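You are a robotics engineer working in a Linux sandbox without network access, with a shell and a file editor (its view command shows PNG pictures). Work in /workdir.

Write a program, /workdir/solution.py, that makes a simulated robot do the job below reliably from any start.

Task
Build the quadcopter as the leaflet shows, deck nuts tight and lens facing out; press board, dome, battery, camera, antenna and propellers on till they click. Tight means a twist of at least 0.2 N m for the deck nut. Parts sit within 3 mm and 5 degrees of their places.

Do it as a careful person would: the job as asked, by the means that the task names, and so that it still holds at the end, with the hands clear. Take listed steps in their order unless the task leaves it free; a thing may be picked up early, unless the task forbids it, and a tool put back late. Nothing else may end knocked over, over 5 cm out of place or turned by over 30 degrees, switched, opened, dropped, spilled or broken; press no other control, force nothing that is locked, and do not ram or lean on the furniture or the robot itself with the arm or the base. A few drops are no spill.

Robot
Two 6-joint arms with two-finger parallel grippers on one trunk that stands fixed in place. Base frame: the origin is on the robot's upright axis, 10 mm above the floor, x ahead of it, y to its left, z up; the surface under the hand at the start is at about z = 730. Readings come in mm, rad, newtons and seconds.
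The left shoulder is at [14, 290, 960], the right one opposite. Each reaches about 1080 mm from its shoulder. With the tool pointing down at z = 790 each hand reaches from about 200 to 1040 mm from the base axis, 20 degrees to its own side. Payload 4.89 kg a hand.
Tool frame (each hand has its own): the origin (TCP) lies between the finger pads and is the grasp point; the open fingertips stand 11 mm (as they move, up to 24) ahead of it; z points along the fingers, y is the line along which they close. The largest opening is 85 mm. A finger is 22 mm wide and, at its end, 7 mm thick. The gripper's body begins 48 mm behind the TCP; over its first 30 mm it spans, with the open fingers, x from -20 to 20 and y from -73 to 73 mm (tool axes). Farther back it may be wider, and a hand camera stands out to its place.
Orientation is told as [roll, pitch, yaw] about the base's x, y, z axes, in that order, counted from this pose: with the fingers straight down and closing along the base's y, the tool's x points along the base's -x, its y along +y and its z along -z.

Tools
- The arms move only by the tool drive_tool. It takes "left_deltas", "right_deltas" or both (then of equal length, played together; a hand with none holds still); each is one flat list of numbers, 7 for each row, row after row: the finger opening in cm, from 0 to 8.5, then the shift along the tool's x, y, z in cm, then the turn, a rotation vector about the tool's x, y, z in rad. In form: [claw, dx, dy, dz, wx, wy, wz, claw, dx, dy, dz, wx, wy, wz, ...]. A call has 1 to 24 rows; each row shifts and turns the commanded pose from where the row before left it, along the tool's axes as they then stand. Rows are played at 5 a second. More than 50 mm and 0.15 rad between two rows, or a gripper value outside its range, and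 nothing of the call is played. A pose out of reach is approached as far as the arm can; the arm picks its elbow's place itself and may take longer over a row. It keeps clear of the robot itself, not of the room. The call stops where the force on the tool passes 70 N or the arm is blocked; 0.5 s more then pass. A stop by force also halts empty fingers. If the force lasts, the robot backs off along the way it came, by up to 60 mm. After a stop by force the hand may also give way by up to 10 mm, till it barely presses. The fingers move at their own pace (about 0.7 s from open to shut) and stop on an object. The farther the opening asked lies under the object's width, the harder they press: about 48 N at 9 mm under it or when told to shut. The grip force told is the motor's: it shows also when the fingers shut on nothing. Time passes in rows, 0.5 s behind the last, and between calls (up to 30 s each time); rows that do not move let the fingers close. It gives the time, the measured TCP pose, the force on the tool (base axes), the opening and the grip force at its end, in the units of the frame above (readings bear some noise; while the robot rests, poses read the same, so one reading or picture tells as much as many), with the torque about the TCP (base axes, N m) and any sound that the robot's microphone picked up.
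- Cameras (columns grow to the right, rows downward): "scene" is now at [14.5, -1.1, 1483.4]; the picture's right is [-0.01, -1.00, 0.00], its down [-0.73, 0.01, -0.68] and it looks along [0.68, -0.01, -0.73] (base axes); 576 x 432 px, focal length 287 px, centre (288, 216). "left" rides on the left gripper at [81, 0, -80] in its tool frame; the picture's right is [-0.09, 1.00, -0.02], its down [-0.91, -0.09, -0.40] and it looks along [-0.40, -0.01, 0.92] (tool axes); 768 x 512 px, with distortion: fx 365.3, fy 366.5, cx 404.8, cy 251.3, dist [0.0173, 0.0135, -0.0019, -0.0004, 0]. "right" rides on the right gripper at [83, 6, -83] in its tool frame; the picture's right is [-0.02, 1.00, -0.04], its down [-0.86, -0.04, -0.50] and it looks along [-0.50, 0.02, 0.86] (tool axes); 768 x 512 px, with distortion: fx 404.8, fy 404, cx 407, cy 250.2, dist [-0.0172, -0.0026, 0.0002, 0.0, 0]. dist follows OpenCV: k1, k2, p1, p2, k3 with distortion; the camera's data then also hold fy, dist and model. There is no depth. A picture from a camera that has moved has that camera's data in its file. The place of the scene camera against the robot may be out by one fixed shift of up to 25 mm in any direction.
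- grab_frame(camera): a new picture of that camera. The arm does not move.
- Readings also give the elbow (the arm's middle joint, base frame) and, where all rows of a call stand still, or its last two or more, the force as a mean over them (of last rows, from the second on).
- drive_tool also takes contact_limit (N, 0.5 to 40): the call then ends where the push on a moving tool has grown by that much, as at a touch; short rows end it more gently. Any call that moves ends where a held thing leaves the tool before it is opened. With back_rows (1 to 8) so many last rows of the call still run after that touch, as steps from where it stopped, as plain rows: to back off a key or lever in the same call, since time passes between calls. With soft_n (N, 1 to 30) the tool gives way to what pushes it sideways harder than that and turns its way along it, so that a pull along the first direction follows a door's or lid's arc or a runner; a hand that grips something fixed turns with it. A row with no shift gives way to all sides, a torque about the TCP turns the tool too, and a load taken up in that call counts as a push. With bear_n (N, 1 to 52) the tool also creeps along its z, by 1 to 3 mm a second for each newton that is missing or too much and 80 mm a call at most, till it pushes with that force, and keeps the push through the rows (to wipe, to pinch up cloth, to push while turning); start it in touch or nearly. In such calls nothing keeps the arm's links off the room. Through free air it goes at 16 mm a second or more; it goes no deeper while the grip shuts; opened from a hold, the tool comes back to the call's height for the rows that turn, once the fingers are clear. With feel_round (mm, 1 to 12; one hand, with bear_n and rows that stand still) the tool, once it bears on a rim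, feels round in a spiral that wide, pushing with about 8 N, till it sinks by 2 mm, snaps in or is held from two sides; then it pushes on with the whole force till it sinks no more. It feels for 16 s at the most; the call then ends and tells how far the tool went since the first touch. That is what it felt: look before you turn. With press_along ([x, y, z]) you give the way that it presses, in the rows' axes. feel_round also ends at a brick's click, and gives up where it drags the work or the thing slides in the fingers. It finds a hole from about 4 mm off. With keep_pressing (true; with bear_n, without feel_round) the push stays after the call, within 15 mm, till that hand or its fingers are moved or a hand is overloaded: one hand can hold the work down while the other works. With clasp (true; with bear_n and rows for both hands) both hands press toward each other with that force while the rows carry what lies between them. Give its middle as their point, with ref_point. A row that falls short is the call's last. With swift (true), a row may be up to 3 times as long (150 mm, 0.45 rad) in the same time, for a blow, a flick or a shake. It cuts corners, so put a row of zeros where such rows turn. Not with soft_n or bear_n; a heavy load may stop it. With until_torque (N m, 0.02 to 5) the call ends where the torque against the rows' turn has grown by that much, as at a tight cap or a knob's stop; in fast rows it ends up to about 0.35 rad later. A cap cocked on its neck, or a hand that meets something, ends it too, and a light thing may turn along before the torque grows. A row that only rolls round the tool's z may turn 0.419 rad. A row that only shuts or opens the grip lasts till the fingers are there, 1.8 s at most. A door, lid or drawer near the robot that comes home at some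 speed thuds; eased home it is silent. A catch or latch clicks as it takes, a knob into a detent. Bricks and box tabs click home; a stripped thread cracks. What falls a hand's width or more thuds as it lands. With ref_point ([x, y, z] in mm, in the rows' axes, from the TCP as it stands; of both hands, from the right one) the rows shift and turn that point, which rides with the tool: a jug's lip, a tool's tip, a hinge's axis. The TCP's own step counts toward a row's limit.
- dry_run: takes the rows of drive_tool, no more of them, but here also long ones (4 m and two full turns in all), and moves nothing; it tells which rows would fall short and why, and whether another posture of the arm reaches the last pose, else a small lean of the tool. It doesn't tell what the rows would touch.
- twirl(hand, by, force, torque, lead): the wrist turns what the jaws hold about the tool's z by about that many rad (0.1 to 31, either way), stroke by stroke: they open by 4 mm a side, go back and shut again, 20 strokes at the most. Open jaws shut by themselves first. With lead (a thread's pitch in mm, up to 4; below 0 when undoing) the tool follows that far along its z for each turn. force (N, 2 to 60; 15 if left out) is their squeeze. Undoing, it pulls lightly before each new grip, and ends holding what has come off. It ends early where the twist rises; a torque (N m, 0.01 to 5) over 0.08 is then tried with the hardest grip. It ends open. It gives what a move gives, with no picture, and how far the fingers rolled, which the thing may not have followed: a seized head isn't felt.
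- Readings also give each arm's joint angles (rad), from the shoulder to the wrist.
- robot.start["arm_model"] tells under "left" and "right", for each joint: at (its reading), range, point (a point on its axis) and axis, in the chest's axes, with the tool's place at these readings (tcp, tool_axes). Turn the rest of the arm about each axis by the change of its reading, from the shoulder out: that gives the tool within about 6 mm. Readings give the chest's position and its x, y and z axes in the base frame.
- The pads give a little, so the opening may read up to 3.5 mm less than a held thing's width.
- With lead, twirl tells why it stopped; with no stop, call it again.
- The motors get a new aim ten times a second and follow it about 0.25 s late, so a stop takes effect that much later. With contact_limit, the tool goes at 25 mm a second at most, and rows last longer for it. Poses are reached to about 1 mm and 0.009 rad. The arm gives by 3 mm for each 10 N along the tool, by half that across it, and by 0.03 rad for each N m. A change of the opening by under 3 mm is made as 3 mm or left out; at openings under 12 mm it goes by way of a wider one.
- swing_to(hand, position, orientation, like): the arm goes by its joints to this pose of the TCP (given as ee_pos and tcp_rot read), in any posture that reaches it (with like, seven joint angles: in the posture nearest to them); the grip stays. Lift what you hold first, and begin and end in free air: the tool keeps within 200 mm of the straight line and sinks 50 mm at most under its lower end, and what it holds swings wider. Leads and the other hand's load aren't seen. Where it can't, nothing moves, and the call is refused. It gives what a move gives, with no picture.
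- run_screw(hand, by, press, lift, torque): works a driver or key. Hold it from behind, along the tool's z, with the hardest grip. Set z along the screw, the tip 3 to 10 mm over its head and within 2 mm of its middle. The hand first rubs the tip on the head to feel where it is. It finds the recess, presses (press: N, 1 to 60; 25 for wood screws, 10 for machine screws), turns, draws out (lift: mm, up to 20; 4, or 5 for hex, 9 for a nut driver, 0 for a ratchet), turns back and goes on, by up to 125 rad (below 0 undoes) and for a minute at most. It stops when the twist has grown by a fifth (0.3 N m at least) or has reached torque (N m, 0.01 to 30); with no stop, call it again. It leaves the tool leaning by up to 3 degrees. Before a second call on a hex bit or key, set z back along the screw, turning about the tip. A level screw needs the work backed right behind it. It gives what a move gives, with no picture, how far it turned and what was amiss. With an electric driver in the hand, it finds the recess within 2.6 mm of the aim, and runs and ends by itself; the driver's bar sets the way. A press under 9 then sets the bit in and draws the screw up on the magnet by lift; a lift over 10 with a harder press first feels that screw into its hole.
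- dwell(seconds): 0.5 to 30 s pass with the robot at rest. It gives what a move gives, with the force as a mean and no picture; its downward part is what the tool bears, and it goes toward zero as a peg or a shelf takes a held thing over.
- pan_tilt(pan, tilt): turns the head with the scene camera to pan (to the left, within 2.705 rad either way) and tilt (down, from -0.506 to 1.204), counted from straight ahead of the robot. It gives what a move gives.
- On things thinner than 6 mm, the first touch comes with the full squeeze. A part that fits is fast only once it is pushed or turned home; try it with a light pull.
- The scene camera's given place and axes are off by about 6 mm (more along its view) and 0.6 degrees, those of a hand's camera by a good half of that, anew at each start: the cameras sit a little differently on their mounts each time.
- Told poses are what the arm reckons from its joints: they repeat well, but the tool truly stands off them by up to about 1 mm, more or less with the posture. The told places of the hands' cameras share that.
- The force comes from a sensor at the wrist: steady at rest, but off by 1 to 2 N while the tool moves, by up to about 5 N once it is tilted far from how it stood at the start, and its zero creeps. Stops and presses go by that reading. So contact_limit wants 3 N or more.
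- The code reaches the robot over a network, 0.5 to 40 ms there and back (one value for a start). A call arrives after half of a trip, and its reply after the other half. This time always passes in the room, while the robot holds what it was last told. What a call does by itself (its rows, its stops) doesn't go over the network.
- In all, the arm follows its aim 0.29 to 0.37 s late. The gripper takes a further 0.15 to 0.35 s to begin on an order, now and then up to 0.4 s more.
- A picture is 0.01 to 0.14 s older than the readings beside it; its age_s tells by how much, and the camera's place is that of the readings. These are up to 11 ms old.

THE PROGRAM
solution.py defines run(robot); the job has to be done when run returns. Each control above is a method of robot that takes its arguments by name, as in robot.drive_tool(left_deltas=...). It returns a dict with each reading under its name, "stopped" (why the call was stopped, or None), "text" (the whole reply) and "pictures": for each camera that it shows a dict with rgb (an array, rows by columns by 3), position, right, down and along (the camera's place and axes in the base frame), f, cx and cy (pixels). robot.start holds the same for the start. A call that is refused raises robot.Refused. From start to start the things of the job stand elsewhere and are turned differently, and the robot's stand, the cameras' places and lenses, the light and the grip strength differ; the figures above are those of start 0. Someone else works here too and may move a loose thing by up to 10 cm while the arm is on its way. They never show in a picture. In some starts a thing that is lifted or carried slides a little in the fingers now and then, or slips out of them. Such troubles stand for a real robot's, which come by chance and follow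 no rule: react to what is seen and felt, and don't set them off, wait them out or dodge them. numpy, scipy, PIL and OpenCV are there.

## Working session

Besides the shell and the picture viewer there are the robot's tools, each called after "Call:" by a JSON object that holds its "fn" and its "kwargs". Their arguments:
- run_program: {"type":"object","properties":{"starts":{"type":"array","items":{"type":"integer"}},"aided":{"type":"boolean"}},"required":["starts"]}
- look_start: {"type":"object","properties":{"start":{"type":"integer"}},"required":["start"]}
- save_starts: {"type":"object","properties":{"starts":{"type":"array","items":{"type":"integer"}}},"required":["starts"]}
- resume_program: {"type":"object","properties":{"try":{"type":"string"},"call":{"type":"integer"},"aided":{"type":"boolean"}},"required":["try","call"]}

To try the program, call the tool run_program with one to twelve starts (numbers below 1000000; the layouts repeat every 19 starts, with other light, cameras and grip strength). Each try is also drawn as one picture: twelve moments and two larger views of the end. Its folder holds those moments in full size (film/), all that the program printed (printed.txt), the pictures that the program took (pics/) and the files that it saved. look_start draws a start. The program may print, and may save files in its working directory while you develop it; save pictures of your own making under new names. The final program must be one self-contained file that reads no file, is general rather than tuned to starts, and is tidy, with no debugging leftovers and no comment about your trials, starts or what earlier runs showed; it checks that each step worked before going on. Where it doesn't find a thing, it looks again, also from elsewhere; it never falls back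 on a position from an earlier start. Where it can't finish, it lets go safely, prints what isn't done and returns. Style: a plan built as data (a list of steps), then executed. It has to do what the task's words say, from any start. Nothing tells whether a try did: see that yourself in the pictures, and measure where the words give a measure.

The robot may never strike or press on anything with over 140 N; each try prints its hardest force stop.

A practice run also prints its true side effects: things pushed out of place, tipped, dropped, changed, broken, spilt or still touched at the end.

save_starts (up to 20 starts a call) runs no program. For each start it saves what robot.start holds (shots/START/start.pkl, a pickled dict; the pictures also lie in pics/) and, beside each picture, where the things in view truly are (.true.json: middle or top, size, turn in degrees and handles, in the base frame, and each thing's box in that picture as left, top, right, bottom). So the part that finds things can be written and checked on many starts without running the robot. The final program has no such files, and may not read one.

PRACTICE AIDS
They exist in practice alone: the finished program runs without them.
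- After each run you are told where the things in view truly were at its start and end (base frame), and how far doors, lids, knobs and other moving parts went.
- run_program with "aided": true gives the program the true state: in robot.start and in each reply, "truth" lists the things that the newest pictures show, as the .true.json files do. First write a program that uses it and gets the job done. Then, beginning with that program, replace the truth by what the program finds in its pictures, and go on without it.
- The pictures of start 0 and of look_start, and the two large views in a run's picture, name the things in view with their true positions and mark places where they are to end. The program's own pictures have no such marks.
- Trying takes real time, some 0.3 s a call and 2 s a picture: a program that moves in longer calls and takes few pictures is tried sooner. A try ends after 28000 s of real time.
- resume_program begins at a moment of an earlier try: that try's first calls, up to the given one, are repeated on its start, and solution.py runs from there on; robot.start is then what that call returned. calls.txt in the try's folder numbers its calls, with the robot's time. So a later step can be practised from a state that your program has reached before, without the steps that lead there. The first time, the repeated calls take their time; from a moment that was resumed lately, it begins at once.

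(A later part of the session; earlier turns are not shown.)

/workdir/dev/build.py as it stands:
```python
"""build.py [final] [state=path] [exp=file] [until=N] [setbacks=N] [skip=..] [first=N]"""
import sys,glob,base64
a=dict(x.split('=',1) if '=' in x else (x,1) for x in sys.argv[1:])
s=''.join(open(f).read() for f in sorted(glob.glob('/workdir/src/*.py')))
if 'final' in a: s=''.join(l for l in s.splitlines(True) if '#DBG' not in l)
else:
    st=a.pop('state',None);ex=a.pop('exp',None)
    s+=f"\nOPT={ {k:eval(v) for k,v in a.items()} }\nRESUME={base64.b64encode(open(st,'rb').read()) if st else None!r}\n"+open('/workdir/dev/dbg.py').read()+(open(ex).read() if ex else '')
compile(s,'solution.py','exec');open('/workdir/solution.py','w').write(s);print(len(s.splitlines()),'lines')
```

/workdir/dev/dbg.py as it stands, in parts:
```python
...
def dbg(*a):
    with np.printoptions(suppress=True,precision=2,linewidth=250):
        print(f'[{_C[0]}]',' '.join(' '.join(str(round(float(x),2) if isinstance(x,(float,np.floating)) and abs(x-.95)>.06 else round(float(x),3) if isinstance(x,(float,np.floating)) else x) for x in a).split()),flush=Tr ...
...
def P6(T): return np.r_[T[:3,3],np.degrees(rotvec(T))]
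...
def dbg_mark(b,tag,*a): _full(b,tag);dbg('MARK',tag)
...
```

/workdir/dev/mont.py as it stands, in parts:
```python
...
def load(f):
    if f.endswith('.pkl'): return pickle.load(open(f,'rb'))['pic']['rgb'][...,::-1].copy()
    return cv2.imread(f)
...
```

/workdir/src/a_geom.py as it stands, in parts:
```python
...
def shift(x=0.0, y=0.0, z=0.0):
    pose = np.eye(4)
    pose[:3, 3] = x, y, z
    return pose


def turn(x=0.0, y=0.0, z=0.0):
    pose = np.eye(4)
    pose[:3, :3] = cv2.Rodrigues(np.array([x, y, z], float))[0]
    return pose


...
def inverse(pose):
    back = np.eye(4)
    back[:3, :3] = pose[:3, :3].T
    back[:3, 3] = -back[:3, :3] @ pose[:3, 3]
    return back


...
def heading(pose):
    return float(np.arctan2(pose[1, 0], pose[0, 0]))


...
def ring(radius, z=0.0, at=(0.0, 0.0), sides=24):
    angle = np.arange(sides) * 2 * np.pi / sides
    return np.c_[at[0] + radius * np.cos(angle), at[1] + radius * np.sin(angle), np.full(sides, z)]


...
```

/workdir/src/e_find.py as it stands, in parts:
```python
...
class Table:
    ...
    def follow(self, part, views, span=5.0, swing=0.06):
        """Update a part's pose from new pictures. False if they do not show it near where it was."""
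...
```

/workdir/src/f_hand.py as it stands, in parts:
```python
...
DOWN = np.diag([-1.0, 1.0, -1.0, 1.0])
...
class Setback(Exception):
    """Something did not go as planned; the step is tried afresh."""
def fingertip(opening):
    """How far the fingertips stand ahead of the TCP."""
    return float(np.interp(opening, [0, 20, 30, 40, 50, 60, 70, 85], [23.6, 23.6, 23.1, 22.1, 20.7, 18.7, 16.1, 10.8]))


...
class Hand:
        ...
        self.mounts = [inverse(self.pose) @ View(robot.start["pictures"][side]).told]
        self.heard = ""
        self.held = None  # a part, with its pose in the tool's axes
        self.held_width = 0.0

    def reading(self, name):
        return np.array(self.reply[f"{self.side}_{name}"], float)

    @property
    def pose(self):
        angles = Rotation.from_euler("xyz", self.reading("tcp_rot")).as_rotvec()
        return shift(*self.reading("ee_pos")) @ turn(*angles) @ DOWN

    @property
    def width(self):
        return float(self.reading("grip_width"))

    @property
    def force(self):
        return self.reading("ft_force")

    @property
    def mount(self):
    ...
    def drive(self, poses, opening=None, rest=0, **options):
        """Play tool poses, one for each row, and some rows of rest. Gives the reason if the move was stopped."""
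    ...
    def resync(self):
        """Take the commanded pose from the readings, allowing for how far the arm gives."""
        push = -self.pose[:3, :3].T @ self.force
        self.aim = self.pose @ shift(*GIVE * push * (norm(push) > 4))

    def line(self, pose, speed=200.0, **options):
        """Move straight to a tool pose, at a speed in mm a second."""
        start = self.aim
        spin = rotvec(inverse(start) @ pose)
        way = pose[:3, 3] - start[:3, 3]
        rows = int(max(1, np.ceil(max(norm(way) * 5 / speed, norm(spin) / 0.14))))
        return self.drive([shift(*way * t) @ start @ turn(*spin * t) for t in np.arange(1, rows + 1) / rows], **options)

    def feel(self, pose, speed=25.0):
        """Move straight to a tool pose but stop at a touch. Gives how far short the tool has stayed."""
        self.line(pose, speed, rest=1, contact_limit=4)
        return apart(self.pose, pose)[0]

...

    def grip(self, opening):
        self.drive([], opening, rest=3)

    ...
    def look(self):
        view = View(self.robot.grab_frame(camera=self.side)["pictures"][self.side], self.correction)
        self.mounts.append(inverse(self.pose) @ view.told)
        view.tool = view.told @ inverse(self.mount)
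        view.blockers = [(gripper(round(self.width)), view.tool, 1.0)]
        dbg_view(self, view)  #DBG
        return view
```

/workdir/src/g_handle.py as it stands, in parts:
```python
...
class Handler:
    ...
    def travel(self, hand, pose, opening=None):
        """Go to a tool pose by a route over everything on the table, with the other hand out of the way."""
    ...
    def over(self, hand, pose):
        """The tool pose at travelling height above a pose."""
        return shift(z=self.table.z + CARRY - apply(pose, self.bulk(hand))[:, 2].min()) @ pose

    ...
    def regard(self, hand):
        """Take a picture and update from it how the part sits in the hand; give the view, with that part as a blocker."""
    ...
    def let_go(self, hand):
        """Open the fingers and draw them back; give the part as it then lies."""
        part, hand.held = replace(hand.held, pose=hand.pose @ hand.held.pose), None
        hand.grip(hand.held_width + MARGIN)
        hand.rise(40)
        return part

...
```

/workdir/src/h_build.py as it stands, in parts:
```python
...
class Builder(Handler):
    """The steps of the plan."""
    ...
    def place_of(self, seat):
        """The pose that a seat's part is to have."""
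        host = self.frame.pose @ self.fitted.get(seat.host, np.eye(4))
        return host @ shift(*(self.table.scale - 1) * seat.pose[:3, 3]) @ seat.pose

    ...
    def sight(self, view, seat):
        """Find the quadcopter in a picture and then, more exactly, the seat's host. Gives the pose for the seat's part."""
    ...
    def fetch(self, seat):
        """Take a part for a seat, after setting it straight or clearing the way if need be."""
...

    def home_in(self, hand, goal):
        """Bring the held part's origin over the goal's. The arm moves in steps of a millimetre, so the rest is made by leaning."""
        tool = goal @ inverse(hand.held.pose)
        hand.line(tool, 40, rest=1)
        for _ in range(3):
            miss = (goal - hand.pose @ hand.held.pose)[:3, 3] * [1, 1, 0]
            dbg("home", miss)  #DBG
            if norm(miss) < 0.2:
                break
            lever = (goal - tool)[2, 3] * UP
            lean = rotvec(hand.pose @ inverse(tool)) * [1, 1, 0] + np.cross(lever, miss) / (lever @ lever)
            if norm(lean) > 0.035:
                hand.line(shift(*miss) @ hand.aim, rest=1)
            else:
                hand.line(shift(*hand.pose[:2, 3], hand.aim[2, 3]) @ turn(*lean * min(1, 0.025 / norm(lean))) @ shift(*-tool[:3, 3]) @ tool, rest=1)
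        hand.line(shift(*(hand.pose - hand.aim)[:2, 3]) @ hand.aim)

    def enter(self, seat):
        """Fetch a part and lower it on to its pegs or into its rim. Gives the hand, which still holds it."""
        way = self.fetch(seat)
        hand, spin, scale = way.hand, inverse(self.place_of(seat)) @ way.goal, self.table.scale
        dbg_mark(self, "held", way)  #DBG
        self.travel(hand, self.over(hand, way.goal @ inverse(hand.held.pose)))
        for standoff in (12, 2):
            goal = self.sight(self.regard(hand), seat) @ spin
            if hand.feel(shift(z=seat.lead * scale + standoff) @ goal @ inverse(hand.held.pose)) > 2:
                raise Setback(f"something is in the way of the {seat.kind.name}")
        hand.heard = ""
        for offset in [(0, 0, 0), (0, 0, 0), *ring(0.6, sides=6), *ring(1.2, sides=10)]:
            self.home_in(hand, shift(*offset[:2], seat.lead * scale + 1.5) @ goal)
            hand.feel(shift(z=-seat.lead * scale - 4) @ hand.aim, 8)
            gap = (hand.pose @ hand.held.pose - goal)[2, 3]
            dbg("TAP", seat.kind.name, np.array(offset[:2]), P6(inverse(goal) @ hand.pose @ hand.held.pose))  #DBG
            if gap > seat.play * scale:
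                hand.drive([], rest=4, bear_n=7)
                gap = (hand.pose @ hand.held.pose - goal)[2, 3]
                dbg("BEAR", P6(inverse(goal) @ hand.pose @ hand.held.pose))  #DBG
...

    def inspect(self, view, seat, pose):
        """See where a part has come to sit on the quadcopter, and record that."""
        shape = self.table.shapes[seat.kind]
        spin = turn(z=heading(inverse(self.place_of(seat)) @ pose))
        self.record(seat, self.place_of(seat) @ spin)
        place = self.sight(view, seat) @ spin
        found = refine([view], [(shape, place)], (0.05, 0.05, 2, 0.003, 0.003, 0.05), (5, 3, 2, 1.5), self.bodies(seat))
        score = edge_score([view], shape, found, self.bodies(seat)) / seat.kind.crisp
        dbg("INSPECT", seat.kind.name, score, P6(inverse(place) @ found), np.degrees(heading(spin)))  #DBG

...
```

```bash
cd /workdir && cp -r src bak_src_1 && python - <<'E'
import re
s=open('src/h_build.py').read()
a=s.index("    def home_in(");b=s.index("    def inspect(")
s=s[:a]+'''    def home_in(self, hand, goal):
        """Bring the held part to a pose, as nearly as the arm's steps of a millimetre allow."""
        hand.line(goal @ inverse(hand.held.pose), 40, rest=1)
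        for _ in range(3):
            miss = (goal - hand.pose @ hand.held.pose)[:2, 3]
            if np.abs(miss).max() < 0.6:
                break
            hand.line(shift(*miss.round()) @ hand.aim, rest=1)

    def enter(self, seat):
        """Fetch a part and lower it on to its pegs or into its rim. Gives the hand, which still holds it."""
        way = self.fetch(seat)
        hand, spin, lead = way.hand, inverse(self.place_of(seat)) @ way.goal, seat.lead * self.table.scale
        dbg_mark(self, "held", way)  #DBG
        self.travel(hand, self.over(hand, way.goal @ inverse(hand.held.pose)))
        goal = self.sight(self.regard(hand), seat) @ spin
        if hand.feel(shift(z=lead + 4) @ goal @ inverse(hand.held.pose)) > 2:
            raise Setback(f"something is in the way of the {seat.kind.name}")
        hand.heard = ""

        def gap():
            dbg("GAP", seat.kind.name, np.array(offset[:2]), P6(inverse(goal) @ hand.pose @ hand.held.pose))  #DBG
            return (hand.pose @ hand.held.pose - goal)[2, 3]

        for offset in [(0, 0), (0, 0), *ring(0.8, sides=4), *ring(1.4, sides=8)]:
            goal = self.sight(self.regard(hand), seat) @ spin
            self.home_in(hand, shift(*offset[:2], lead + 2) @ goal)
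            hand.feel(shift(z=-lead - 4) @ hand.aim, 8)
            if gap() > seat.play:
                hand.drive([], rest=4, bear_n=8)
            if gap() <= seat.play:
                return hand
            hand.line(shift(z=lead + 3 - gap()) @ hand.pose, 40, rest=1)
        raise Setback(f"the {seat.kind.name} does not go on to its seat")

'''+s[b:]
open('src/h_build.py','w').write(s)
s=open('src/f_hand.py').read()
s=s.replace('''    def grip(self, opening):''','''    def roll(self, wrist, rate=0.4, **options):
        """Turn about the tool's z, by so many rad a row, till the last joint reads as told."""
        angle = wrist - self.reading("joint angles")[-1]
        return self.drive([self.aim @ turn(z=t) for t in np.linspace(0, angle, 2 + int(abs(angle) / rate))[1:]], **options)

    def grip(self, opening):''')
open('src/f_hand.py','w').write(s)
E
cat > dev/exp2.py <<'E'
def screw(self, seat):
    hand = self.enter(seat)
    part,hand.held=hand.held,None
    sc=self.table.scale
    z0=(hand.pose@part.pose)[2,3]-self.place_of(seat)[2,3]
    tip=self.place_of(seat)[2,3]+8*sc+fingertip(20)
    gap=z0
    for k in range(12):
        hand.drive([], rest=3, bear_n=10)
        z=hand.pose[2,3];j=hand.reading("joint angles")[-1]
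        st=hand.roll(2.8,bear_n=10,until_torque=0.12)
        gap+=hand.pose[2,3]-z
        dbg('STROKE',k,hand.reading("joint angles")[-1]-j,hand.pose[2,3]-z,gap,hand.reading('torque'),st)
        if st: break
        hand.grip(28)
        hand.resync()
        hand.roll(-2.8)
        view=hand.look()
        pl=self.sight(view,seat)
        hand.line(shift(*pl[:2,3],tip)@turn(z=heading(hand.aim@DOWN))@DOWN,rest=1)
        hand.grip(0)
    for k in range(14):
        if hand.reading("joint angles")[-1]>2.5:
            hand.grip(28);hand.resync();hand.roll(-2.8);hand.grip(0);hand.drive([], rest=3, bear_n=10)
        j=hand.reading("joint angles")[-1]
        st=hand.roll(j+0.08,0.04,bear_n=10,rest=2)
        dbg('TWIST',hand.reading("joint angles")[-1],hand.reading('torque'),st,hand.heard.strip())
        if k%4==0: self.sight(hand.look(),seat)
        if abs(hand.reading('torque')[2])>(0.45 if not self.fitted.get(0) and len(self.fitted)==5 else 3): break
    hand.held=part
    part = self.let_go(hand)
    self.inspect(hand.look(), seat, part.pose)
Builder.screw=screw
E
python dev/build.py state=runs/016_start0/state0203.z exp=dev/exp2.py setbacks=2 until=13
```

```text
1773 lines
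```

Call:
{"fn": "resume_program", "kwargs": {"try": "016_start0", "call": 203}}

```text
start 0: the program ran to its end; ended at 501 s after 80 calls; force stops 0; side effects: qc nut0 is still touched; picture: runs/017_start0/film.png
truly, at the start (base frame, mm): quadcopter frame middle [844.0, -77.0, 746.0], turned 83.0 degrees; red motor arm middle [692.0, 376.0, 747.0], turned 64.0 degrees; yellow motor arm middle [676.0, 31.0, 747.0], turned -19.0 degrees; red motor arm middle [770.0, 58.0, 747.0], turned -91.0 degrees; yellow motor arm middle [547.0, 11.0, 747.0], turned 92.0 degrees; deck plate middle [676.0, -112.0, 738.0], turned -135.0 degrees; deck nut middle [885.0, 273.0, 737.0], turned -125.0 degrees; deck nut middle [650.0, 262.0, 737.0], turned 72.0 degrees; flight board middle [847.0, 103.0, 736.0], turned -124.0 degrees; clear dome middle [572.0, -195.0, 747.0], turned -22.0 degrees; flight battery middle [741.0, -334.0, 741.0], turned 108.0 degrees; flight camera middle [778.0, -211.0, 741.0], turned -100.0 degrees; stub antenna middle [632.0, -422.0, 737.0], turned 111.0 degrees; red propeller middle [513.0, -283.0, 738.0], turned -89.0 degrees; yellow propeller middle [680.0, -250.0, 738.0], turned -25.0 degrees; red propeller middle [837.0, -304.0, 738.0], turned -93.0 degrees
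truly, at the end (base frame, mm): quadcopter frame middle [643.0, -134.0, 746.0], turned 139.0 degrees; red motor arm middle [718.0, -120.0, 753.0], turned 6.0 degrees; yellow motor arm middle [653.0, -194.0, 753.0], turned -89.0 degrees; red motor arm middle [582.0, -131.0, 753.0], turned -177.0 degrees; yellow motor arm middle [644.0, -58.0, 753.0], turned 95.0 degrees; deck plate middle [650.0, -127.0, 759.0], turned -41.0 degrees; deck nut middle [674.0, -98.0, 780.0], turned -79.0 degrees; deck nut middle [675.0, -97.0, 766.0], turned 115.0 degrees; flight board middle [847.0, 103.0, 736.0], turned -124.0 degrees; clear dome middle [683.0, -258.0, 747.0], turned -45.0 degrees; flight battery middle [741.0, -334.0, 741.0], turned 108.0 degrees; flight camera middle [778.0, -211.0, 741.0], turned -100.0 degrees; stub antenna middle [632.0, -422.0, 737.0], turned 111.0 degrees; red propeller middle [513.0, -283.0, 738.0], turned -89.0 degrees; yellow propeller middle [715.0, -262.0, 738.0], turned -76.0 degrees; red propeller middle [837.0, -304.0, 738.0], turned -93.0 degrees
screw a deck nut on: the quadcopter is not where it was
screw a deck nut on: something is in the way of the deck nut
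```

```bash
cd /workdir; dev/lg 017_start0 210 250 200
```

```text
[210] follow deck nut 1.03 [ 0.2 -0.04 -0. -0. 0. 0.01] True
[210] in hand [ 0.36 0.12 -0.59 0.23 0.15 -0.22]
[211] . r 353.4 [651.1 262. 777.9] F [-0.2 -0.4 -0.2] Tz 0.01 w 18.5 47.3
[211] MARK held
[212] . r 356.5 [665.7 -93.4 830.9] F [-0.4 -0.1 0.4] Tz 0.01 w 18.5 47.7
[213] regard 0.87 [ 0.07 0.03 -0. -0. 0. -0. ]
[213] follow frame 0.955 [-0.04 0.21 -0. 0. 0. 0.55] True
[213] host [ 0.17 -0.27 -0. -0. 0. -0.48] 0.57
[214] . r 359.5 [665.1 -93.3 795.2] F [-0.2 -0.4 0.6] Tz 0.01 w 18.5 47.9
[215] regard 0.907 [-0.03 0.02 -0. -0. 0. -0. ]
[215] follow frame 0.949 [-0.08 0.07 0. -0. 0. 0.12] True
[215] host [-0.1 0. -0. -0. -0. 0.21] 0.35
[216] . r 361.1 [665. -92.3 793.1] F [-0.3 -0.5 0.7] Tz 0.02 w 18.5 48.0
[217] . r 362.5 [665.6 -92.5 789.6] F [ 0. -0.6 1. ] Tz 0.03 w 18.5 48.0 the force on the tool changed by as much as was asked; the commanded pose now lies on the
[217] GAP deck nut [0 0] [ 0.04 0.3 4.79 -0.02 0.01 -0.26]
[217] GAP deck nut [0 0] [ 0.04 0.3 4.79 -0.02 0.01 -0.26]
[218] . r 363.9 [665.6 -92.4 789.5] F [-2.2 -1.7 9.6] Tz 0.04 w 18.5 47.3
[219] . r 365.8 [664.5 -92.4 789.2] F [-5.7 -3.2 10.4] Tz 0.02 w 18.5 48.1
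[219] STROKE 0 2.11 -0.3 4.49 [0.19 0.1 0.02] None
[220] . r 368.0 [664.5 -92.5 789.2] F [-0.4 -0.6 0.9] Tz 0.01 w 28.4 0.0
[221] . r 371.4 [665.3 -92.4 785.4] F [-0.2 -0.6 0.5] Tz 0.03 w 28.4 0.1
[222] follow frame 1.05 [-1.47 0.9 -0. 0. 0. -0.47] True
[222] host [-0.12 -0.01 0. -0. -0. -0.23] 0.42
[223] . r 373.0 [663.5 -92.6 788.4] F [-0.2 -0.5 0.3] Tz 0.02 w 28.4 0.1
[224] . r 374.9 [663.5 -92.4 788.5] F [-0.3 1.1 0.3] Tz -0.01 w 18.7 47.3
[225] . r 376.3 [663.6 -92.3 788.4] F [-2.5 -0.5 9.1] Tz 0.0 w 18.7 48.3
[226] . r 380.6 [663.9 -92.8 787.5] F [-3. -2.6 9.5] Tz 0.01 w 18.7 48.0
[226] STROKE 1 5.59 -0.9 3.59 [0.01 0.12 0.01] None
[227] . r 382.9 [663.8 -92.9 787.6] F [ 0.1 -0.2 0.3] Tz -0.01 w 27.5 0.1
[228] . r 386.3 [663.8 -91.9 782.5] F [-0.1 -0.1 0.1] Tz 0.03 w 27.5 0.1
[229] follow frame 0.985 [-0.34 -0.08 0. -0. -0. -0.61] True
[229] host [-0.02 0.19 0. -0. -0. -0.32] 0.47
[230] . r 387.8 [663.8 -92.1 789.2] F [-0.1 -0.4 0.2] Tz 0.01 w 27.5 0.0
[231] . r 389.6 [663.7 -92.1 789.3] F [-0.4 -0.6 0.2] Tz 0.01 w 19.1 47.4
[232] . r 391.1 [663.8 -92.1 789.2] F [-2.4 -1.6 8.7] Tz 0.01 w 19.1 47.9
[233] . r 394.9 [664.1 -92.7 788.3] F [-2.5 -1.1 8.7] Tz 0.02 w 19.1 47.6
[233] STROKE 2 5.59 -0.9 2.69 [0.01 0.05 0.02] None
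[234] . r 397.1 [664.1 -92.7 788.4] F [ 0. -0.2 0.1] Tz 0.0 w 27.9 0.0
[235] . r 400.6 [664.3 -92.7 784.3] F [-0.1 -0.4 0.4] Tz 0.03 w 27.9 0.1
[236] follow frame 0.96 [ 0.01 0.13 -0. -0. 0. -0.04] True
[236] host [-0.04 0.23 0. -0. -0. -0.22] 0.46
[237] . r 402.3 [664. -91.7 788.3] F [-0.3 -0.7 -0.1] Tz -0.01 w 27.9 0.1
[238] . r 404.3 [664.1 -92. 788.4] F [-0.2 -1.9 0.3] Tz 0.01 w 19.6 47.5
[239] . r 405.7 [664.1 -91.9 788.3] F [-2.3 -2. 8.5] Tz 0.01 w 19.6 47.5
[240] . r 410.1 [664.3 -92.3 787.5] F [-0.2 -1.6 10.6] Tz 0.04 w 19.6 47.7
[240] STROKE 3 5.61 -0.8 1.89 [0.01 0.06 0.04] None
[241] . r 412.3 [664.4 -92.3 787.6] F [ 0. -0.4 0.3] Tz 0.02 w 28.4 0.0
[242] . r 416.0 [662.5 -92.9 784.3] F [-4.2 -3.2 3.8] Tz -0.09 w 28.8 1.6
[243] follow frame 0.04 [-2.02 -6.89 -0. -0. 0. 1.59] True
[243] follow frame 0.03 [ -2.89 -18.64 -0. -0. 0. -2.7 ] True
[243] SETBACK screw a deck nut on the quadcopter is not where it was
[244] . r 418.6 [662.9 -92.8 784.1] F [-3.3 -3. 3.2] Tz -0.06 w 28.8 1.9
[245] . r 420.1 [663.8 -92.2 826.8] F [-0.3 -0.5 0. ] Tz 0.02 w 28.4 0.1
[246] . l 421.1 [ 330.4 558.8 1021. ] F [0.1 0.4 0.7] Tz 0.03 w 24.4 0.0
[247] . l 421.9 [ 330.5 558.8 1021. ] F [0.1 0.4 0.4] Tz 0.04 w 24.4 0.1
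[248] . r 427.4 [ 479.4 -501.1 1027.9] F [-0.1 -0.2 -0.3] Tz -0.01 w 85.1 0.0
[250] . r 429.6 [ 690.5 -420. 1030.3] F [-0.6 -0.5 -0.2] Tz 0.02 w 85.1 0.1
```

```bash
cd /workdir && python - <<'E'
s=open('dev/exp2.py').read()
s=s.replace("        hand.grip(28)\n        hand.resync()\n","        hand.line(hand.pose,rest=1)\n        hand.grip(28)\n")
s=s.replace("hand.grip(28);hand.resync();","hand.line(hand.pose,rest=1);hand.grip(28);")
s=s.replace("    hand.held=part\n","    hand.line(hand.pose,rest=1)\n    hand.held=part\n")
open('dev/exp2.py','w').write(s)
E
python dev/build.py state=runs/016_start0/state0203.z exp=dev/exp2.py setbacks=1 until=17
```

```text
1774 lines
```

Call:
{"fn": "resume_program", "kwargs": {"try": "016_start0", "call": 203}}

```text
start 0: the program ran to its end; ended at 679 s after 237 calls; force stops 0; side effects: none; picture: runs/018_start0/film.png
truly, at the start (base frame, mm): quadcopter frame middle [844.0, -77.0, 746.0], turned 83.0 degrees; red motor arm middle [692.0, 376.0, 747.0], turned 64.0 degrees; yellow motor arm middle [676.0, 31.0, 747.0], turned -19.0 degrees; red motor arm middle [770.0, 58.0, 747.0], turned -91.0 degrees; yellow motor arm middle [547.0, 11.0, 747.0], turned 92.0 degrees; deck plate middle [676.0, -112.0, 738.0], turned -135.0 degrees; deck nut middle [885.0, 273.0, 737.0], turned -125.0 degrees; deck nut middle [650.0, 262.0, 737.0], turned 72.0 degrees; flight board middle [847.0, 103.0, 736.0], turned -124.0 degrees; clear dome middle [572.0, -195.0, 747.0], turned -22.0 degrees; flight battery middle [741.0, -334.0, 741.0], turned 108.0 degrees; flight camera middle [778.0, -211.0, 741.0], turned -100.0 degrees; stub antenna middle [632.0, -422.0, 737.0], turned 111.0 degrees; red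 propeller middle [513.0, -283.0, 738.0], turned -89.0 degrees; yellow propeller middle [680.0, -250.0, 738.0], turned -25.0 degrees; red propeller middle [837.0, -304.0, 738.0], turned -93.0 degrees
truly, at the end (base frame, mm): quadcopter frame middle [604.0, -101.0, 746.0], turned 59.0 degrees; red motor arm middle [631.0, -172.0, 753.0], turned -74.0 degrees; yellow motor arm middle [548.0, -123.0, 753.0], turned -166.0 degrees; red motor arm middle [598.0, -40.0, 753.0], turned 102.0 degrees; yellow motor arm middle [680.0, -91.0, 753.0], turned 12.0 degrees; deck plate middle [614.0, -106.0, 759.0], turned -121.0 degrees; deck nut middle [581.0, -87.0, 768.0], turned 29.0 degrees; deck nut middle [646.0, -126.0, 763.0], turned 71.0 degrees; flight board middle [847.0, 103.0, 736.0], turned -124.0 degrees; clear dome middle [572.0, -195.0, 747.0], turned -22.0 degrees; flight battery middle [741.0, -334.0, 741.0], turned 108.0 degrees; flight camera middle [778.0, -211.0, 741.0], turned -100.0 degrees; stub antenna middle [632.0, -422.0, 737.0], turned 111.0 degrees; red propeller middle [513.0, -283.0, 738.0], turned -89.0 degrees; yellow propeller middle [680.0, -250.0, 738.0], turned -25.0 degrees; red propeller middle [837.0, -304.0, 738.0], turned -93.0 degrees
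set the board on its seat: the left hand did not get where it was sent (it fell short)
```

```bash
cd /workdir; dev/lg 018_start0 210 450 170 | grep -v "^\[[0-9]*\] \. \|host"
```

```text
[210] follow deck nut 1.09 [ 0.37 -0.21 0. -0. 0. 3.43] True
[210] in hand [-0.07 -0.14 -0.29 0.07 0.23 3.55]
[211] MARK held
[213] regard 0.929 [ 0.1 0.03 -0. 0. 0. -0. ]
[213] follow frame 0.962 [-0.08 0.11 -0. 0. 0. 0.55] True
[215] regard 0.934 [-0.03 -0.05 0. 0. 0. -0. ]
[215] follow frame 0.914 [-0. 0.05 0. -0. 0. 0.13] True
[217] GAP deck nut [0 0] [-0.28 0.2 4.79 -0.08 -0.11 -0.19]
[217] GAP deck nut [0 0] [-0.28 0.2 4.79 -0.08 -0.11 -0.19]
[219] STROKE 0 2.04 -0.2 4.59 [0.11 0.16 0.04] None
[223] follow frame 0.926 [-2.2 -0. 0. 0. 0. 0.63] True
[227] STROKE 1 5.6 -0.7 3.89 [0.01 0.06 0.03] None
[231] follow frame 0.942 [ 0.32 0.16 -0. 0. 0. 0.08] True
[235] STROKE 2 5.6 -0.5 3.39 [0.05 0.1 0.05] None
[239] follow frame 0.88 [-0.13 -0.24 0. -0. -0. -0.02] True
[243] STROKE 3 5.59 -0.7 2.69 [0.06 0.09 0.04] None
[247] follow frame 0.87 [-0.02 0.17 -0. 0. 0. 0.04] True
[251] STROKE 4 5.6 -1.0 1.69 [0.04 0.11 0.02] None
[255] follow frame 0.912 [-0.26 0.11 0. 0. 0. 0.02] True
[259] STROKE 5 5.59 -0.6 1.09 [0.01 0.06 0.06] None
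[263] follow frame 0.921 [-0.03 0.37 -0. 0. -0. 0.1 ] True
[267] STROKE 6 5.59 -0.8 0.29 [-0.07 0.31 0.01] None
[271] follow frame 0.89 [-0.46 -0.03 0. -0. 0. 0.03] True
[275] STROKE 7 5.59 -0.8 -0.51 [0.04 0.32 0.04] None
[279] follow frame 0.85 [ 0.78 0.07 -0. -0. -0. -0.4 ] True
[283] STROKE 8 0.68 0.0 -0.51 [ 0.1 0.03 -0.09] stopped in row 3 (right hand): the torque grew by the amount asked; the commanded pose is now the measured one
[284] TWIST -2.04 [-0.01 0.07 0.07] None
[285] follow frame 0.62 [ 1.65 -3.66 0. -0. -0. 3.47] True
[286] TWIST -1.96 [0.01 0. 0.11] None
[287] TWIST -1.88 [0.03 0.03 0.07] None
[288] TWIST -1.8 [0.01 0.06 0.1 ] None
[289] TWIST -1.72 [0.03 0.01 0.12] None
[290] follow frame 0.82 [-1.66 1.89 -0. -0. -0. 1.4 ] True
[291] TWIST -1.64 [0. 0.09 0.12] None
[292] TWIST -1.55 [0.03 0.06 0.12] None
[293] TWIST -1.47 [-0.01 0.01 0.12] None
[294] TWIST -1.4 [0. 0.1 0.13] None
[295] follow frame 0.78 [ 0.98 0.21 -0. 0. 0. -0.62] True
[296] TWIST -1.32 [0.03 0.04 0.12] None
[297] TWIST -1.24 [0.01 0.02 0.13] None
[298] TWIST -1.15 [0.02 0.07 0.16] None
[299] TWIST -1.08 [0.03 0.05 0.21] None
[300] follow frame 0.8 [-0.28 1.13 0. -0. 0. -0.57] True
[301] TWIST -1.0 [-0.04 0.05 0.18] None
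[305] follow frame 0.959 [-0.27 -0.5 -0. -0. -0. -0.55] True
[305] INSPECT deck nut 1.15 [ 0. -0.01 -0.25 0.02 -0.02 -0.08] 65.52
[305] ===== 8 screw a deck nut on cpu 10.78
[305] pick deck nut left 0.68 [885.57 272.99 730.24 0. -0. -0.44] grip [ 0. 0. 27.52 0. 0. 0. ]
[308] follow deck nut 1.2 [ 0.09 0.03 -0. -0. -0. -0.85] True
[310] follow deck nut 1.003 [ 0.02 -0.01 -0. -0. 0. 2.04] True
[313] follow deck nut 0.87 [ 0.16 0.31 -0. 0. 0. -3.22] True
[313] in hand [ 0.19 0.23 0.44 0.15 -0.06 -3.02]
[314] MARK held
[316] regard 0.89 [ 0.07 -0.06 -0. 0. 0. -0. ]
[316] follow frame 0.95 [ 0.26 -0.74 -0. -0. -0. -0.12] True
[318] regard 0.941 [-0.03 0.02 -0. 0. 0. -0. ]
[318] follow frame 0.969 [-0.42 -0.01 -0. -0. -0. 0.03] True
[320] GAP deck nut [0 0] [-0.38 -0.28 5.03 0.15 -0.17 -0.22]
[320] GAP deck nut [0 0] [-0.38 -0.28 5.03 0.15 -0.17 -0.22]
[322] STROKE 0 -0.73 -0.1 4.93 [0. 0.08 0.05] None
[326] follow frame 0.978 [ 0.08 0.96 0. -0. 0. -0.11] True
[330] STROKE 1 0.0 0.0 4.93 [0.07 0.06 0.03] None
[334] follow frame 0.998 [ 0.07 -0.7 -0. 0. -0. 0.08] True
[338] STROKE 2 0.0 0.0 4.93 [0.03 0.11 0.04] None
[342] follow frame 1.01 [ 0.01 -0.09 0. 0. 0. 0.25] True
[346] STROKE 3 0.0 0.0 4.93 [ 0.02 0.06 -0.01] None
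[350] follow frame 1.0 [ 0.13 -0.12 0. -0. 0. -0.04] True
[354] STROKE 4 0.0 0.0 4.93 [-0.04 0.03 0.02] None
[358] follow frame 1.02 [ 0.11 0.18 -0. 0. -0. -0.05] True
[362] STROKE 5 0.0 0.0 4.93 [0.05 0.01 0.02] None
[366] follow frame 1.006 [-0.33 -0.19 0. -0. -0. 0.04] True
[370] STROKE 6 0.0 0.0 4.93 [0.04 0.07 0.01] None
[374] follow frame 1.03 [-0.02 -0.2 0. -0. 0. -0.03] True
[378] STROKE 7 0.0 0.0 4.93 [ 0.05 -0.05 0.02] None
[382] follow frame 1.03 [-0.16 -0.77 -0. 0. -0. 0.17] True
[386] STROKE 8 0.0 0.0 4.93 [-0.05 0. 0.02] None
[390] follow frame 1.001 [-0.11 0.1 0. -0. 0. 0.03] True
[394] STROKE 9 0.0 0.0 4.93 [0.05 0.07 0.03] None
[398] follow frame 1.03 [-0.63 -0.31 -0. -0. 0. 0.22] True
[402] STROKE 10 0.0 0.0 4.93 [ 0.07 -0.03 0.06] None
[406] follow frame 1.03 [ 0.31 -0.71 -0. -0. -0. 0.2 ] True
[410] STROKE 11 0.0 0.0 4.93 [0.11 0.05 0.05] None
[414] follow frame 1.02 [-0.39 -0.9 0. -0. 0. 0.19] True
[417] TWIST -3.06 [-0.09 0.07 0.01] None
[418] follow frame 0.79 [ 0.94 -1.94 -0. 0. -0. -1.21] True
[419] TWIST -3.06 [-0.02 0.05 0.02] None
[420] TWIST -3.06 [0.06 0.01 0.01] None
[421] TWIST -3.06 [ 0.04 -0.02 0.01] None
[422] TWIST -3.06 [ 0.06 -0.09 0.03] None
[423] follow frame 0.933 [ 0.56 -6.31 0. 0. 0. -3.65] True
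[424] TWIST -3.06 [-0.08 -0.04 0.02] None
[425] TWIST -3.06 [-0.07 -0.11 0.03] None
[426] TWIST -3.06 [-0.03 -0.04 0.02] None
[427] TWIST -3.06 [-0.09 0.03 0.01] None
[428] follow frame 0.86 [-0.77 -7.22 0. -0. -0. -3.23] True
[429] TWIST -3.06 [-0.1 -0.08 0.02] None
[430] TWIST -3.06 [-0.02 -0.12 0.02] None
[431] TWIST -3.06 [-0.09 -0.11 0.01] None
[432] TWIST -3.06 [-0.12 -0.13 0.02] None
[433] follow frame 0.49 [-0.48 -7.03 -0. -0. 0. -3.49] True
[433] follow frame 0.78 [-0.42 -8.29 -0. 0. 0. -4.35] True
[434] TWIST -3.06 [-0.02 -0.08 0.02] None
[438] follow frame 0.896 [-1.82 -3.67 -0. -0. 0. -0.66] True
[438] INSPECT deck nut 0.997 [ 0. 0. 4.91 0.01 -0.02 0.01] 177.63
[438] ===== 9 set the board on its seat cpu 20.29
[440] SETBACK set the board on its seat the left hand did not get where it was sent (it fell short)
[440] END
```

```bash
cd /workdir && dev/lg 018_start0 258 305 150 | grep  "^\[[0-9]*\] \. "; python -c "
import pickle
s=pickle.load(open('shots/0/start.pkl','rb'))
for k in ('left','right'): print(s['arm_model'][k]['axis'],s['arm_model'][k]['at'])
"; dev/lg 018_start0 314 330 150 | grep  "^\[[0-9]*\] \. "; sed -n 320,326p runs/018_start0/calls.txt | cut -c1-400
```

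```text
[258] . r 436.8 [664.1 -91.8 788.3] F [-3. -2.1 10.9] Tz 0.02 w 18.5 47.9
[259] . r 440.7 [664.3 -92. 787.7] F [-3.2 -1.7 11.1] Tz 0.06 w 18.5 47.5
[260] . r 441.7 [664.3 -92. 787.8] F [ 2.4 -0.4 2.4] Tz 0.05 w 18.5 47.2
[261] . r 443.5 [663.5 -91.9 787. ] F [ 0. -0.3 0.7] Tz 0.04 w 28.4 0.0
[262] . r 446.9 [663.7 -91.9 787.3] F [0. 0. 0.4] Tz 0.02 w 28.4 0.0
[264] . r 448.4 [662.6 -91.3 787.5] F [-0.1 -0.5 0. ] Tz 0.0 w 28.4 0.1
[265] . r 450.5 [662.7 -91.6 787.6] F [ 0.1 -0.3 0. ] Tz -0.01 w 18.7 48.1
[266] . r 451.9 [662.8 -91.6 787.6] F [-2.7 -1.4 8.7] Tz 0.0 w 18.7 47.4
[267] . r 456.2 [663.3 -92.6 786.8] F [-3. -3.8 11.7] Tz 0.01 w 18.7 47.7
[268] . r 457.2 [663.3 -92.6 786.9] F [ 0.1 -0.1 0.4] Tz -0.01 w 18.7 47.3
[269] . r 459.1 [662.3 -92.6 786.7] F [ 0.2 -0.5 0.5] Tz 0.0 w 28.4 0.1
[270] . r 462.5 [662.3 -91.9 786.8] F [ 0.1 -0.2 0.4] Tz 0.0 w 28.4 0.1
[272] . r 464.0 [663.5 -91.8 787.9] F [-0.2 -0.2 0.3] Tz 0.0 w 28.4 0.1
[273] . r 466.2 [663.5 -91.7 788. ] F [-0.3 0.4 0.2] Tz -0.03 w 19.1 47.5
[274] . r 467.6 [663.6 -91.7 787.9] F [-2.5 -0.9 9. ] Tz -0.02 w 19.1 47.7
[275] . r 473.3 [663.8 -92. 787.1] F [-1.8 -0.5 9.3] Tz 0.04 w 19.1 47.5
[276] . r 474.4 [663.8 -92. 787.1] F [2.6 0.4 2.2] Tz -0.02 w 19.1 47.7
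[277] . r 476.2 [663.8 -92.2 786.2] F [-0.1 0. 0.7] Tz 0.02 w 27.9 0.2
[278] . r 479.6 [663.1 -91.9 786.5] F [-0.4 -0.4 0.3] Tz 0.03 w 27.9 0.2
[280] . r 481.1 [663.3 -90.7 787.7] F [-0.1 -0.3 0. ] Tz 0.01 w 27.9 0.1
[281] . r 482.9 [663.4 -91.2 787.8] F [-0.5 -0.5 0.1] Tz 0.02 w 19.6 48.1
[282] . r 484.4 [663.4 -91.1 787.7] F [-2.6 -1.4 8.8] Tz 0.02 w 19.6 47.6
[283] . r 485.6 [663.7 -90.4 787.7] F [ 1.1 -0.5 0.5] Tz -0.09 w 19.6 48.1 the torque grew by the amount asked; the commanded pose is now the measured
[284] . r 487.2 [663.8 -90.3 787.6] F [-2.9 -1.3 11.4] Tz 0.07 w 19.6 47.9
[286] . r 489.4 [664. -90.5 787.9] F [-2.6 -1. 8.8] Tz 0.11 w 19.6 47.5
[287] . r 491.1 [664.1 -90.4 787.9] F [-3. -1.4 11.5] Tz 0.07 w 19.6 47.9
[288] . r 492.7 [664.3 -90.3 787.9] F [-2.1 -0.9 9.1] Tz 0.1 w 19.6 48.1
[289] . r 494.3 [664.4 -90.3 787.9] F [-2.4 -1. 9.1] Tz 0.12 w 19.6 48.1
[291] . r 496.5 [664.5 -90.3 787.9] F [ 0.4 -1. 10.7] Tz 0.12 w 19.6 48.4
[292] . r 498.1 [664.5 -90.3 787.9] F [ 0.8 -0.7 8.6] Tz 0.12 w 19.6 48.0
[293] . r 499.7 [664.6 -90.1 787.6] F [ 0.6 -0.6 8.7] Tz 0.12 w 19.6 47.6
[294] . r 501.4 [664.6 -90.1 787.6] F [ 0.4 -0.9 10.8] Tz 0.13 w 19.6 47.8
[296] . r 503.5 [664.6 -90.2 787.6] F [ 0.7 -0.9 8.2] Tz 0.12 w 19.6 47.9
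[297] . r 505.1 [664.7 -90.2 787.6] F [ 0.7 -0.8 8.7] Tz 0.13 w 19.6 47.9
[298] . r 506.7 [664.8 -90.2 787.5] F [ 0.4 -1. 10.7] Tz 0.16 w 19.6 47.7
[299] . r 508.3 [664.8 -90.4 787.5] F [ 0.8 -1.1 8.9] Tz 0.21 w 19.1 48.2
[301] . r 510.1 [664.8 -90.4 787.5] F [ 0. -1.1 10.8] Tz 0.18 w 19.1 48.1
[302] . r 511.2 [664.2 -90.9 787.8] F [ 1.4 -2.2 0.7] Tz 0.07 w 19.1 48.0
[303] . r 512.8 [664. -90.8 787.7] F [-0.5 -0.3 0.4] Tz 0.01 w 27.9 0.0
[304] . r 514.2 [663.5 -90.9 827.2] F [-0.9 -0.2 -0.1] Tz 0.01 w 27.9 0.1
[[0.0, 0.0, -1.0], [0.334, 0.9426, 0.0], [0.0, 0.0, 0.0], [0.334, 0.9426, 0.0], [-0.334, -0.9426, 0.0], [0.9426, -0.334, -0.0006], [0.0005, -0.0005, 1.0]] [0.34051, 0.20665, 0.0, 1.59994, 1.80607, 1.57115, 0.34208]
[[0.0, 0.0, 1.0], [0.1659, 0.9861, 0.0], [0.0, 0.0, 0.0], [0.1659, 0.9861, 0.0], [-0.1659, -0.9861, 0.0], [-0.9861, 0.1659, -0.0003], [0.0002, -0.0003, -1.0]] [-0.16668, 0.07365, 0.0, 1.93243, 2.00626, 1.57097, -0.16668]
[314] . l 530.8 [885.6 273. 777.9] F [ 0.1 -0.2 0.3] Tz 0.0 w 19.1 47.5
[315] . l 536.3 [591.4 -65.8 828.9] F [0.2 0.4 0.1] Tz 0.03 w 19.1 48.1
[317] . l 539.0 [591.8 -66.9 793.4] F [ 0.1 -0.2 1. ] Tz 0.03 w 19.1 47.8
[319] . l 540.3 [591.6 -66.8 790.6] F [0.1 0.4 1.2] Tz 0.04 w 19.1 47.6
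[320] . l 541.6 [592. -66.9 788.8] F [-0.3 0.1 0.6] Tz 0.03 w 19.1 47.9 the force on the tool changed by as much as was asked; the commanded pose now 
[321] . l 543.0 [592. -67. 788.6] F [-2.3 1.6 9.3] Tz 0.02 w 19.1 47.7
[322] . l 544.1 [591.9 -67. 788.5] F [-0.1 3.8 9.4] Tz 0.05 w 19.1 47.9 {'left hand out of reach, approached as far as the arm can': 'row 2 (row 2: jo
[323] . l 545.1 [591.9 -67. 788.6] F [2.7 0.1 3.3] Tz 0.05 w 19.1 47.7
[324] . l 547.3 [590.9 -67. 787.6] F [ 0. -0.2 0.8] Tz 0.05 w 27.9 0.2
[325] . l 548.1 [590.9 -67. 787.6] F [ 0.1 -0.3 0.9] Tz 0.04 w 27.9 0.0 {'left hand out of reach, approached as far as the arm can': 'row 1 (row 1: jo
[327] . l 549.4 [591.9 -67.1 788.7] F [-0.4 -0.1 0.4] Tz 0.03 w 27.9 0.0
[328] . l 551.5 [591.9 -67.7 788.9] F [0.3 1.7 1.3] Tz 0.03 w 19.1 48.0
[329] . l 552.9 [591.9 -67.8 788.8] F [-2.1 2.3 9.4] Tz 0.04 w 19.1 47.6
[330] . l 553.7 [591.9 -67.8 788.8] F [-1.7 2. 9.1] Tz 0.03 w 19.1 47.6 {'left hand out of reach, approached as far as the arm can': 'row 1 (row 1: jo
320 541.6 s drive_tool
321 543.0 s drive_tool
322 544.1 s drive_tool
323 545.1 s drive_tool
324 547.3 s drive_tool
325 548.1 s drive_tool
326 548.1 s grab_frame
```

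```bash
cd /workdir && python - <<'E'
s=open('src/f_hand.py').read()
s=s.replace('''        """Turn about the tool's z, by so many rad a row, till the last joint reads as told."""
        angle = wrist - self.reading("joint angles")[-1]
''','''        """Turn about the tool's z, by so many rad a row, till the wrist stands as told."""
        angle = wrist - self.wrist
''')
s=s.replace('''    @property
    def force(self):''','''    @property
    def wrist(self):
        """The last joint's angle, counted about the tool's z."""
        return self.reading("joint angles")[-1] * np.sign(self.chain.axes[-1] @ self.chain.tool[:3, 2])

    @property
    def force(self):''')
open('src/f_hand.py','w').write(s)
E
cat > dev/exp2.py <<'E'
def screw(self, seat):
    hand = self.enter(seat)
    part,hand.held=hand.held,None
    sc=self.table.scale
    z0=(hand.pose@part.pose)[2,3]-self.place_of(seat)[2,3]
    tip=self.place_of(seat)[2,3]+7*sc+fingertip(20)
    gap=z0
    def regrip():
        hand.line(hand.pose,rest=1)
        hand.grip(28)
        hand.roll(-2.8)
        pl=self.sight(hand.look(),seat)
        hand.line(shift(*pl[:2,3],tip)@turn(z=heading(hand.aim@DOWN))@DOWN,rest=1)
        hand.grip(0)
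    for k in range(12):
        hand.drive([], rest=3, bear_n=10)
        z=hand.pose[2,3];j=hand.wrist
        st=hand.roll(2.8,bear_n=10,until_torque=0.12)
        gap+=hand.pose[2,3]-z
        dbg('STROKE',k,hand.wrist-j,hand.pose[2,3]-z,gap,hand.reading('torque'),st)
        regrip()
        if st: break
    hand.drive([], rest=3, bear_n=10)
    for k in range(36):
        st=hand.roll(hand.wrist+0.15,0.05,bear_n=10,rest=1)
        dbg('TWIST',hand.wrist,hand.reading('torque'),hand.width,hand.pose[2,3],st,hand.heard.strip())
        if k%4==0: self.table.follow(self.frame,[hand.look()],20,.4)
        if abs(hand.reading('torque')[2])>(0.4 if len(self.fitted)==5 else 3): break
    hand.line(hand.pose,rest=1)
    hand.held=part
    part = self.let_go(hand)
    self.inspect(hand.look(), seat, part.pose)
Builder.screw=screw
E
python dev/build.py state=runs/016_start0/state0203.z exp=dev/exp2.py setbacks=1 until=17
```

```text
1778 lines
```

Call:
{"fn": "resume_program", "kwargs": {"try": "016_start0", "call": 203}}

```text
start 0: the program ran to its end; ended at 558 s after 136 calls; force stops 0; side effects: none; picture: runs/019_start0/film.png
truly, at the start (base frame, mm): quadcopter frame middle [844.0, -77.0, 746.0], turned 83.0 degrees; red motor arm middle [692.0, 376.0, 747.0], turned 64.0 degrees; yellow motor arm middle [676.0, 31.0, 747.0], turned -19.0 degrees; red motor arm middle [770.0, 58.0, 747.0], turned -91.0 degrees; yellow motor arm middle [547.0, 11.0, 747.0], turned 92.0 degrees; deck plate middle [676.0, -112.0, 738.0], turned -135.0 degrees; deck nut middle [885.0, 273.0, 737.0], turned -125.0 degrees; deck nut middle [650.0, 262.0, 737.0], turned 72.0 degrees; flight board middle [847.0, 103.0, 736.0], turned -124.0 degrees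; clear dome middle [572.0, -195.0, 747.0], turned -22.0 degrees; flight battery middle [741.0, -334.0, 741.0], turned 108.0 degrees; flight camera middle [778.0, -211.0, 741.0], turned -100.0 degrees; stub antenna middle [632.0, -422.0, 737.0], turned 111.0 degrees; red propeller middle [513.0, -283.0, 738.0], turned -89.0 degrees; yellow propeller middle [680.0, -250.0, 738.0], turned -25.0 degrees; red propeller middle [837.0, -304.0, 738.0], turned -93.0 degrees
truly, at the end (base frame, mm): quadcopter frame middle [708.0, -71.0, 746.0], turned -64.0 degrees; red motor arm middle [634.0, -56.0, 753.0], turned 163.0 degrees; yellow motor arm middle [720.0, -11.0, 753.0], turned 73.0 degrees; red motor arm middle [763.0, -100.0, 753.0], turned -21.0 degrees; yellow motor arm middle [676.0, -140.0, 753.0], turned -111.0 degrees; deck plate middle [699.0, -77.0, 759.0], turned 117.0 degrees; deck nut middle [665.0, -93.0, 763.0], turned -149.0 degrees; flight board middle [847.0, 103.0, 736.0], turned -124.0 degrees; clear dome middle [572.0, -195.0, 747.0], turned -22.0 degrees; flight battery middle [741.0, -334.0, 741.0], turned 108.0 degrees; flight camera middle [778.0, -211.0, 741.0], turned -100.0 degrees; stub antenna middle [632.0, -422.0, 737.0], turned 111.0 degrees; red propeller middle [513.0, -283.0, 738.0], turned -89.0 degrees; yellow propeller middle [680.0, -250.0, 738.0], turned -25.0 degrees; red propeller middle [837.0, -304.0, 738.0], turned -93.0 degrees; yellow propeller middle [743.0, -405.0, 738.0], turned -16.0 degrees
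screw a deck nut on: the quadcopter is not where it was
```

```bash
cd /workdir; dev/lg 019_start0 216 950 120 | grep -v "^\[[0-9]*\] \. \|host\|regard"
```

```text
[217] GAP deck nut [0 0] [-0.28 0.19 4.87 0.12 0.03 -0.15]
[217] GAP deck nut [0 0] [-0.28 0.19 4.87 0.12 0.03 -0.15]
[219] STROKE 0 2.05 -0.2 4.67 [ 0.07 -0.05 0.04] None
[223] follow frame 0.98 [-0.2 -1.01 0. -0. -0. 1.75] True
[227] STROKE 1 5.6 -1.0 3.67 [0.02 0.03 0.04] None
[231] follow frame 1.002 [-0.41 -0.25 0. 0. 0. -0.02] True
[235] STROKE 2 5.59 -0.7 2.97 [0.08 0.04 0.04] None
[239] follow frame 0.982 [-0.15 -0.23 -0. 0. 0. 0.03] True
[243] STROKE 3 5.6 -0.8 2.17 [-0.01 0.05 0.02] None
[247] follow frame 0.85 [-0.02 0.39 0. 0. -0. -0.11] True
[251] STROKE 4 5.6 -0.7 1.47 [0.02 0.07 0.02] None
[255] follow frame 0.906 [ 0.09 0.14 -0. 0. 0. -0.15] True
[259] STROKE 5 5.6 -0.6 0.87 [0.03 0.1 0.02] None
[263] follow frame 0.87 [-0.05 0.35 -0. 0. 0. -0.12] True
[267] STROKE 6 5.59 -0.6 0.27 [-0.01 0.12 0.03] None
[271] follow frame 0.87 [-0.77 -0.26 0. -0. -0. 0.53] True
[275] STROKE 7 5.6 -1.0 -0.73 [0.03 0.03 0.08] None
[279] follow frame 0.897 [-0.12 0.5 -0. -0. 0. -0.12] True
[283] STROKE 8 0.86 0.0 -0.73 [-0.05 -0.07 -0.11] stopped in row 4 (right hand): the torque grew by the amount asked; th
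[287] follow frame 0.916 [ 0.28 -0.05 -0. 0. 0. 0.1 ] True
[291] TWIST -2.65 [0.03 0.06 0.09] 19.6 787.2 None
[292] follow frame 0.85 [ 0.19 0.23 0. -0. 0. -0.15] True
[293] TWIST -2.5 [-0.04 -0.01 0.11] 19.6 787.2 None
[294] TWIST -2.36 [-0.02 -0.08 0.11] 19.6 787.2 None
[295] TWIST -2.21 [0.02 0.02 0.13] 19.6 787.3 None
[296] TWIST -2.06 [-0.03 0.08 0.17] 19.6 787.3 None
[297] follow frame 0.68 [ 0.62 1.4 -0. 0. -0. -0.84] True
[298] TWIST -1.91 [-0.01 0.02 0.18] 19.6 787.2 None
[299] TWIST -1.76 [0.01 0.06 0.2 ] 19.6 787.2 None
[300] TWIST -1.61 [0.02 0.07 0.22] 19.6 787.2 None
[301] TWIST -1.46 [0.04 0.12 0.24] 19.6 787.2 None
[302] follow frame 0.903 [-0.02 0.16 0. 0. -0. -0.28] True
[303] TWIST -1.31 [0.06 0.05 0.25] 19.6 787.2 None
[304] TWIST -1.17 [0.01 0.09 0.31] 19.6 787.2 None
[305] TWIST -1.02 [-0.01 0. 0.38] 19.6 787.2 None
[306] TWIST -0.87 [0.05 0.07 0.38] 19.6 787.2 None
[307] follow frame 0.82 [ 0.66 0.43 0. 0. 0. -0.95] True
[308] TWIST -0.72 [0.07 0.02 0.38] 19.6 787.1 None
[309] TWIST -0.56 [ 0. -0.22 0.22] 19.6 787.1 None
[310] TWIST -0.41 [-0.04 -0.17 0.3 ] 19.6 787.0 None
[311] TWIST -0.27 [ 0.02 -0.22 0.36] 19.6 786.9 None
[312] follow frame 0.72 [ 3.16 12.09 0. -0. -0. -17.96] True
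[313] TWIST -0.11 [ 0.02 -0.17 0.26] 19.1 786.7 None
[314] TWIST 0.03 [-0.02 -0.07 0.29] 18.7 786.5 None
[315] TWIST 0.18 [ 0.03 -0.17 0.27] 18.0 786.4 None
[316] TWIST 0.34 [-0.03 -0.18 0.22] 18.0 786.4 None
[317] follow frame 0.93 [ -0.1 7.91 0. -0. 0. -10.93] True
[318] TWIST 0.49 [-0.01 -0.23 0.25] 18.5 786.4 None
[319] TWIST 0.64 [-0.23 -0.2 0.25] 18.5 786.2 None
[320] TWIST 0.78 [-0.05 -0.2 0.37] 18.5 786.2 None
[321] TWIST 0.93 [-0.01 -0.23 0.32] 18.5 786.2 None
[322] follow frame 0.8 [ 5.2 13.65 -0. 0. -0. -22.66] True
[323] TWIST 1.08 [-0.2 -0.19 0.27] 18.5 786.2 None
[324] TWIST 1.23 [-0.17 -0.22 0.29] 18.5 786.2 None
[325] TWIST 1.38 [-0.01 0.08 0.4 ] 18.5 786.4 None
[326] TWIST 1.53 [-0.07 -0.13 0.3 ] 18.5 786.3 None
[327] follow frame 0.24 [ 0.02 9.32 0. -0. -0. -22.9 ] True
[328] TWIST 1.68 [-0.16 0.06 0.29] 18.5 786.3 None
[329] TWIST 1.83 [-0.1 -0.24 0.32] 18.5 786.1 None
[330] TWIST 1.98 [-0.1 -0.36 0.27] 18.7 786.1 None
[331] TWIST 2.12 [0.03 0.04 0.35] 18.7 786.1 None
[332] follow frame 0.09 [16.52 19.34 0. -0. -0. 23.11] True
[333] TWIST 2.28 [-0.16 0.01 0.33] 18.7 786.1 None
[334] TWIST 2.43 [-0.17 -0.04 0.24] 18.7 786.1 None
[335] TWIST 2.58 [ 0.09 -0.02 0.34] 18.7 786.1 None
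[339] follow frame 0.02 [ 1.57 -5.75 0. -0. -0. 2.02] True
[339] follow frame 0.08 [19.18 17.44 0. -0. -0. 11.98] True
[339] SETBACK screw a deck nut on the quadcopter is not where it was
[339] END
```

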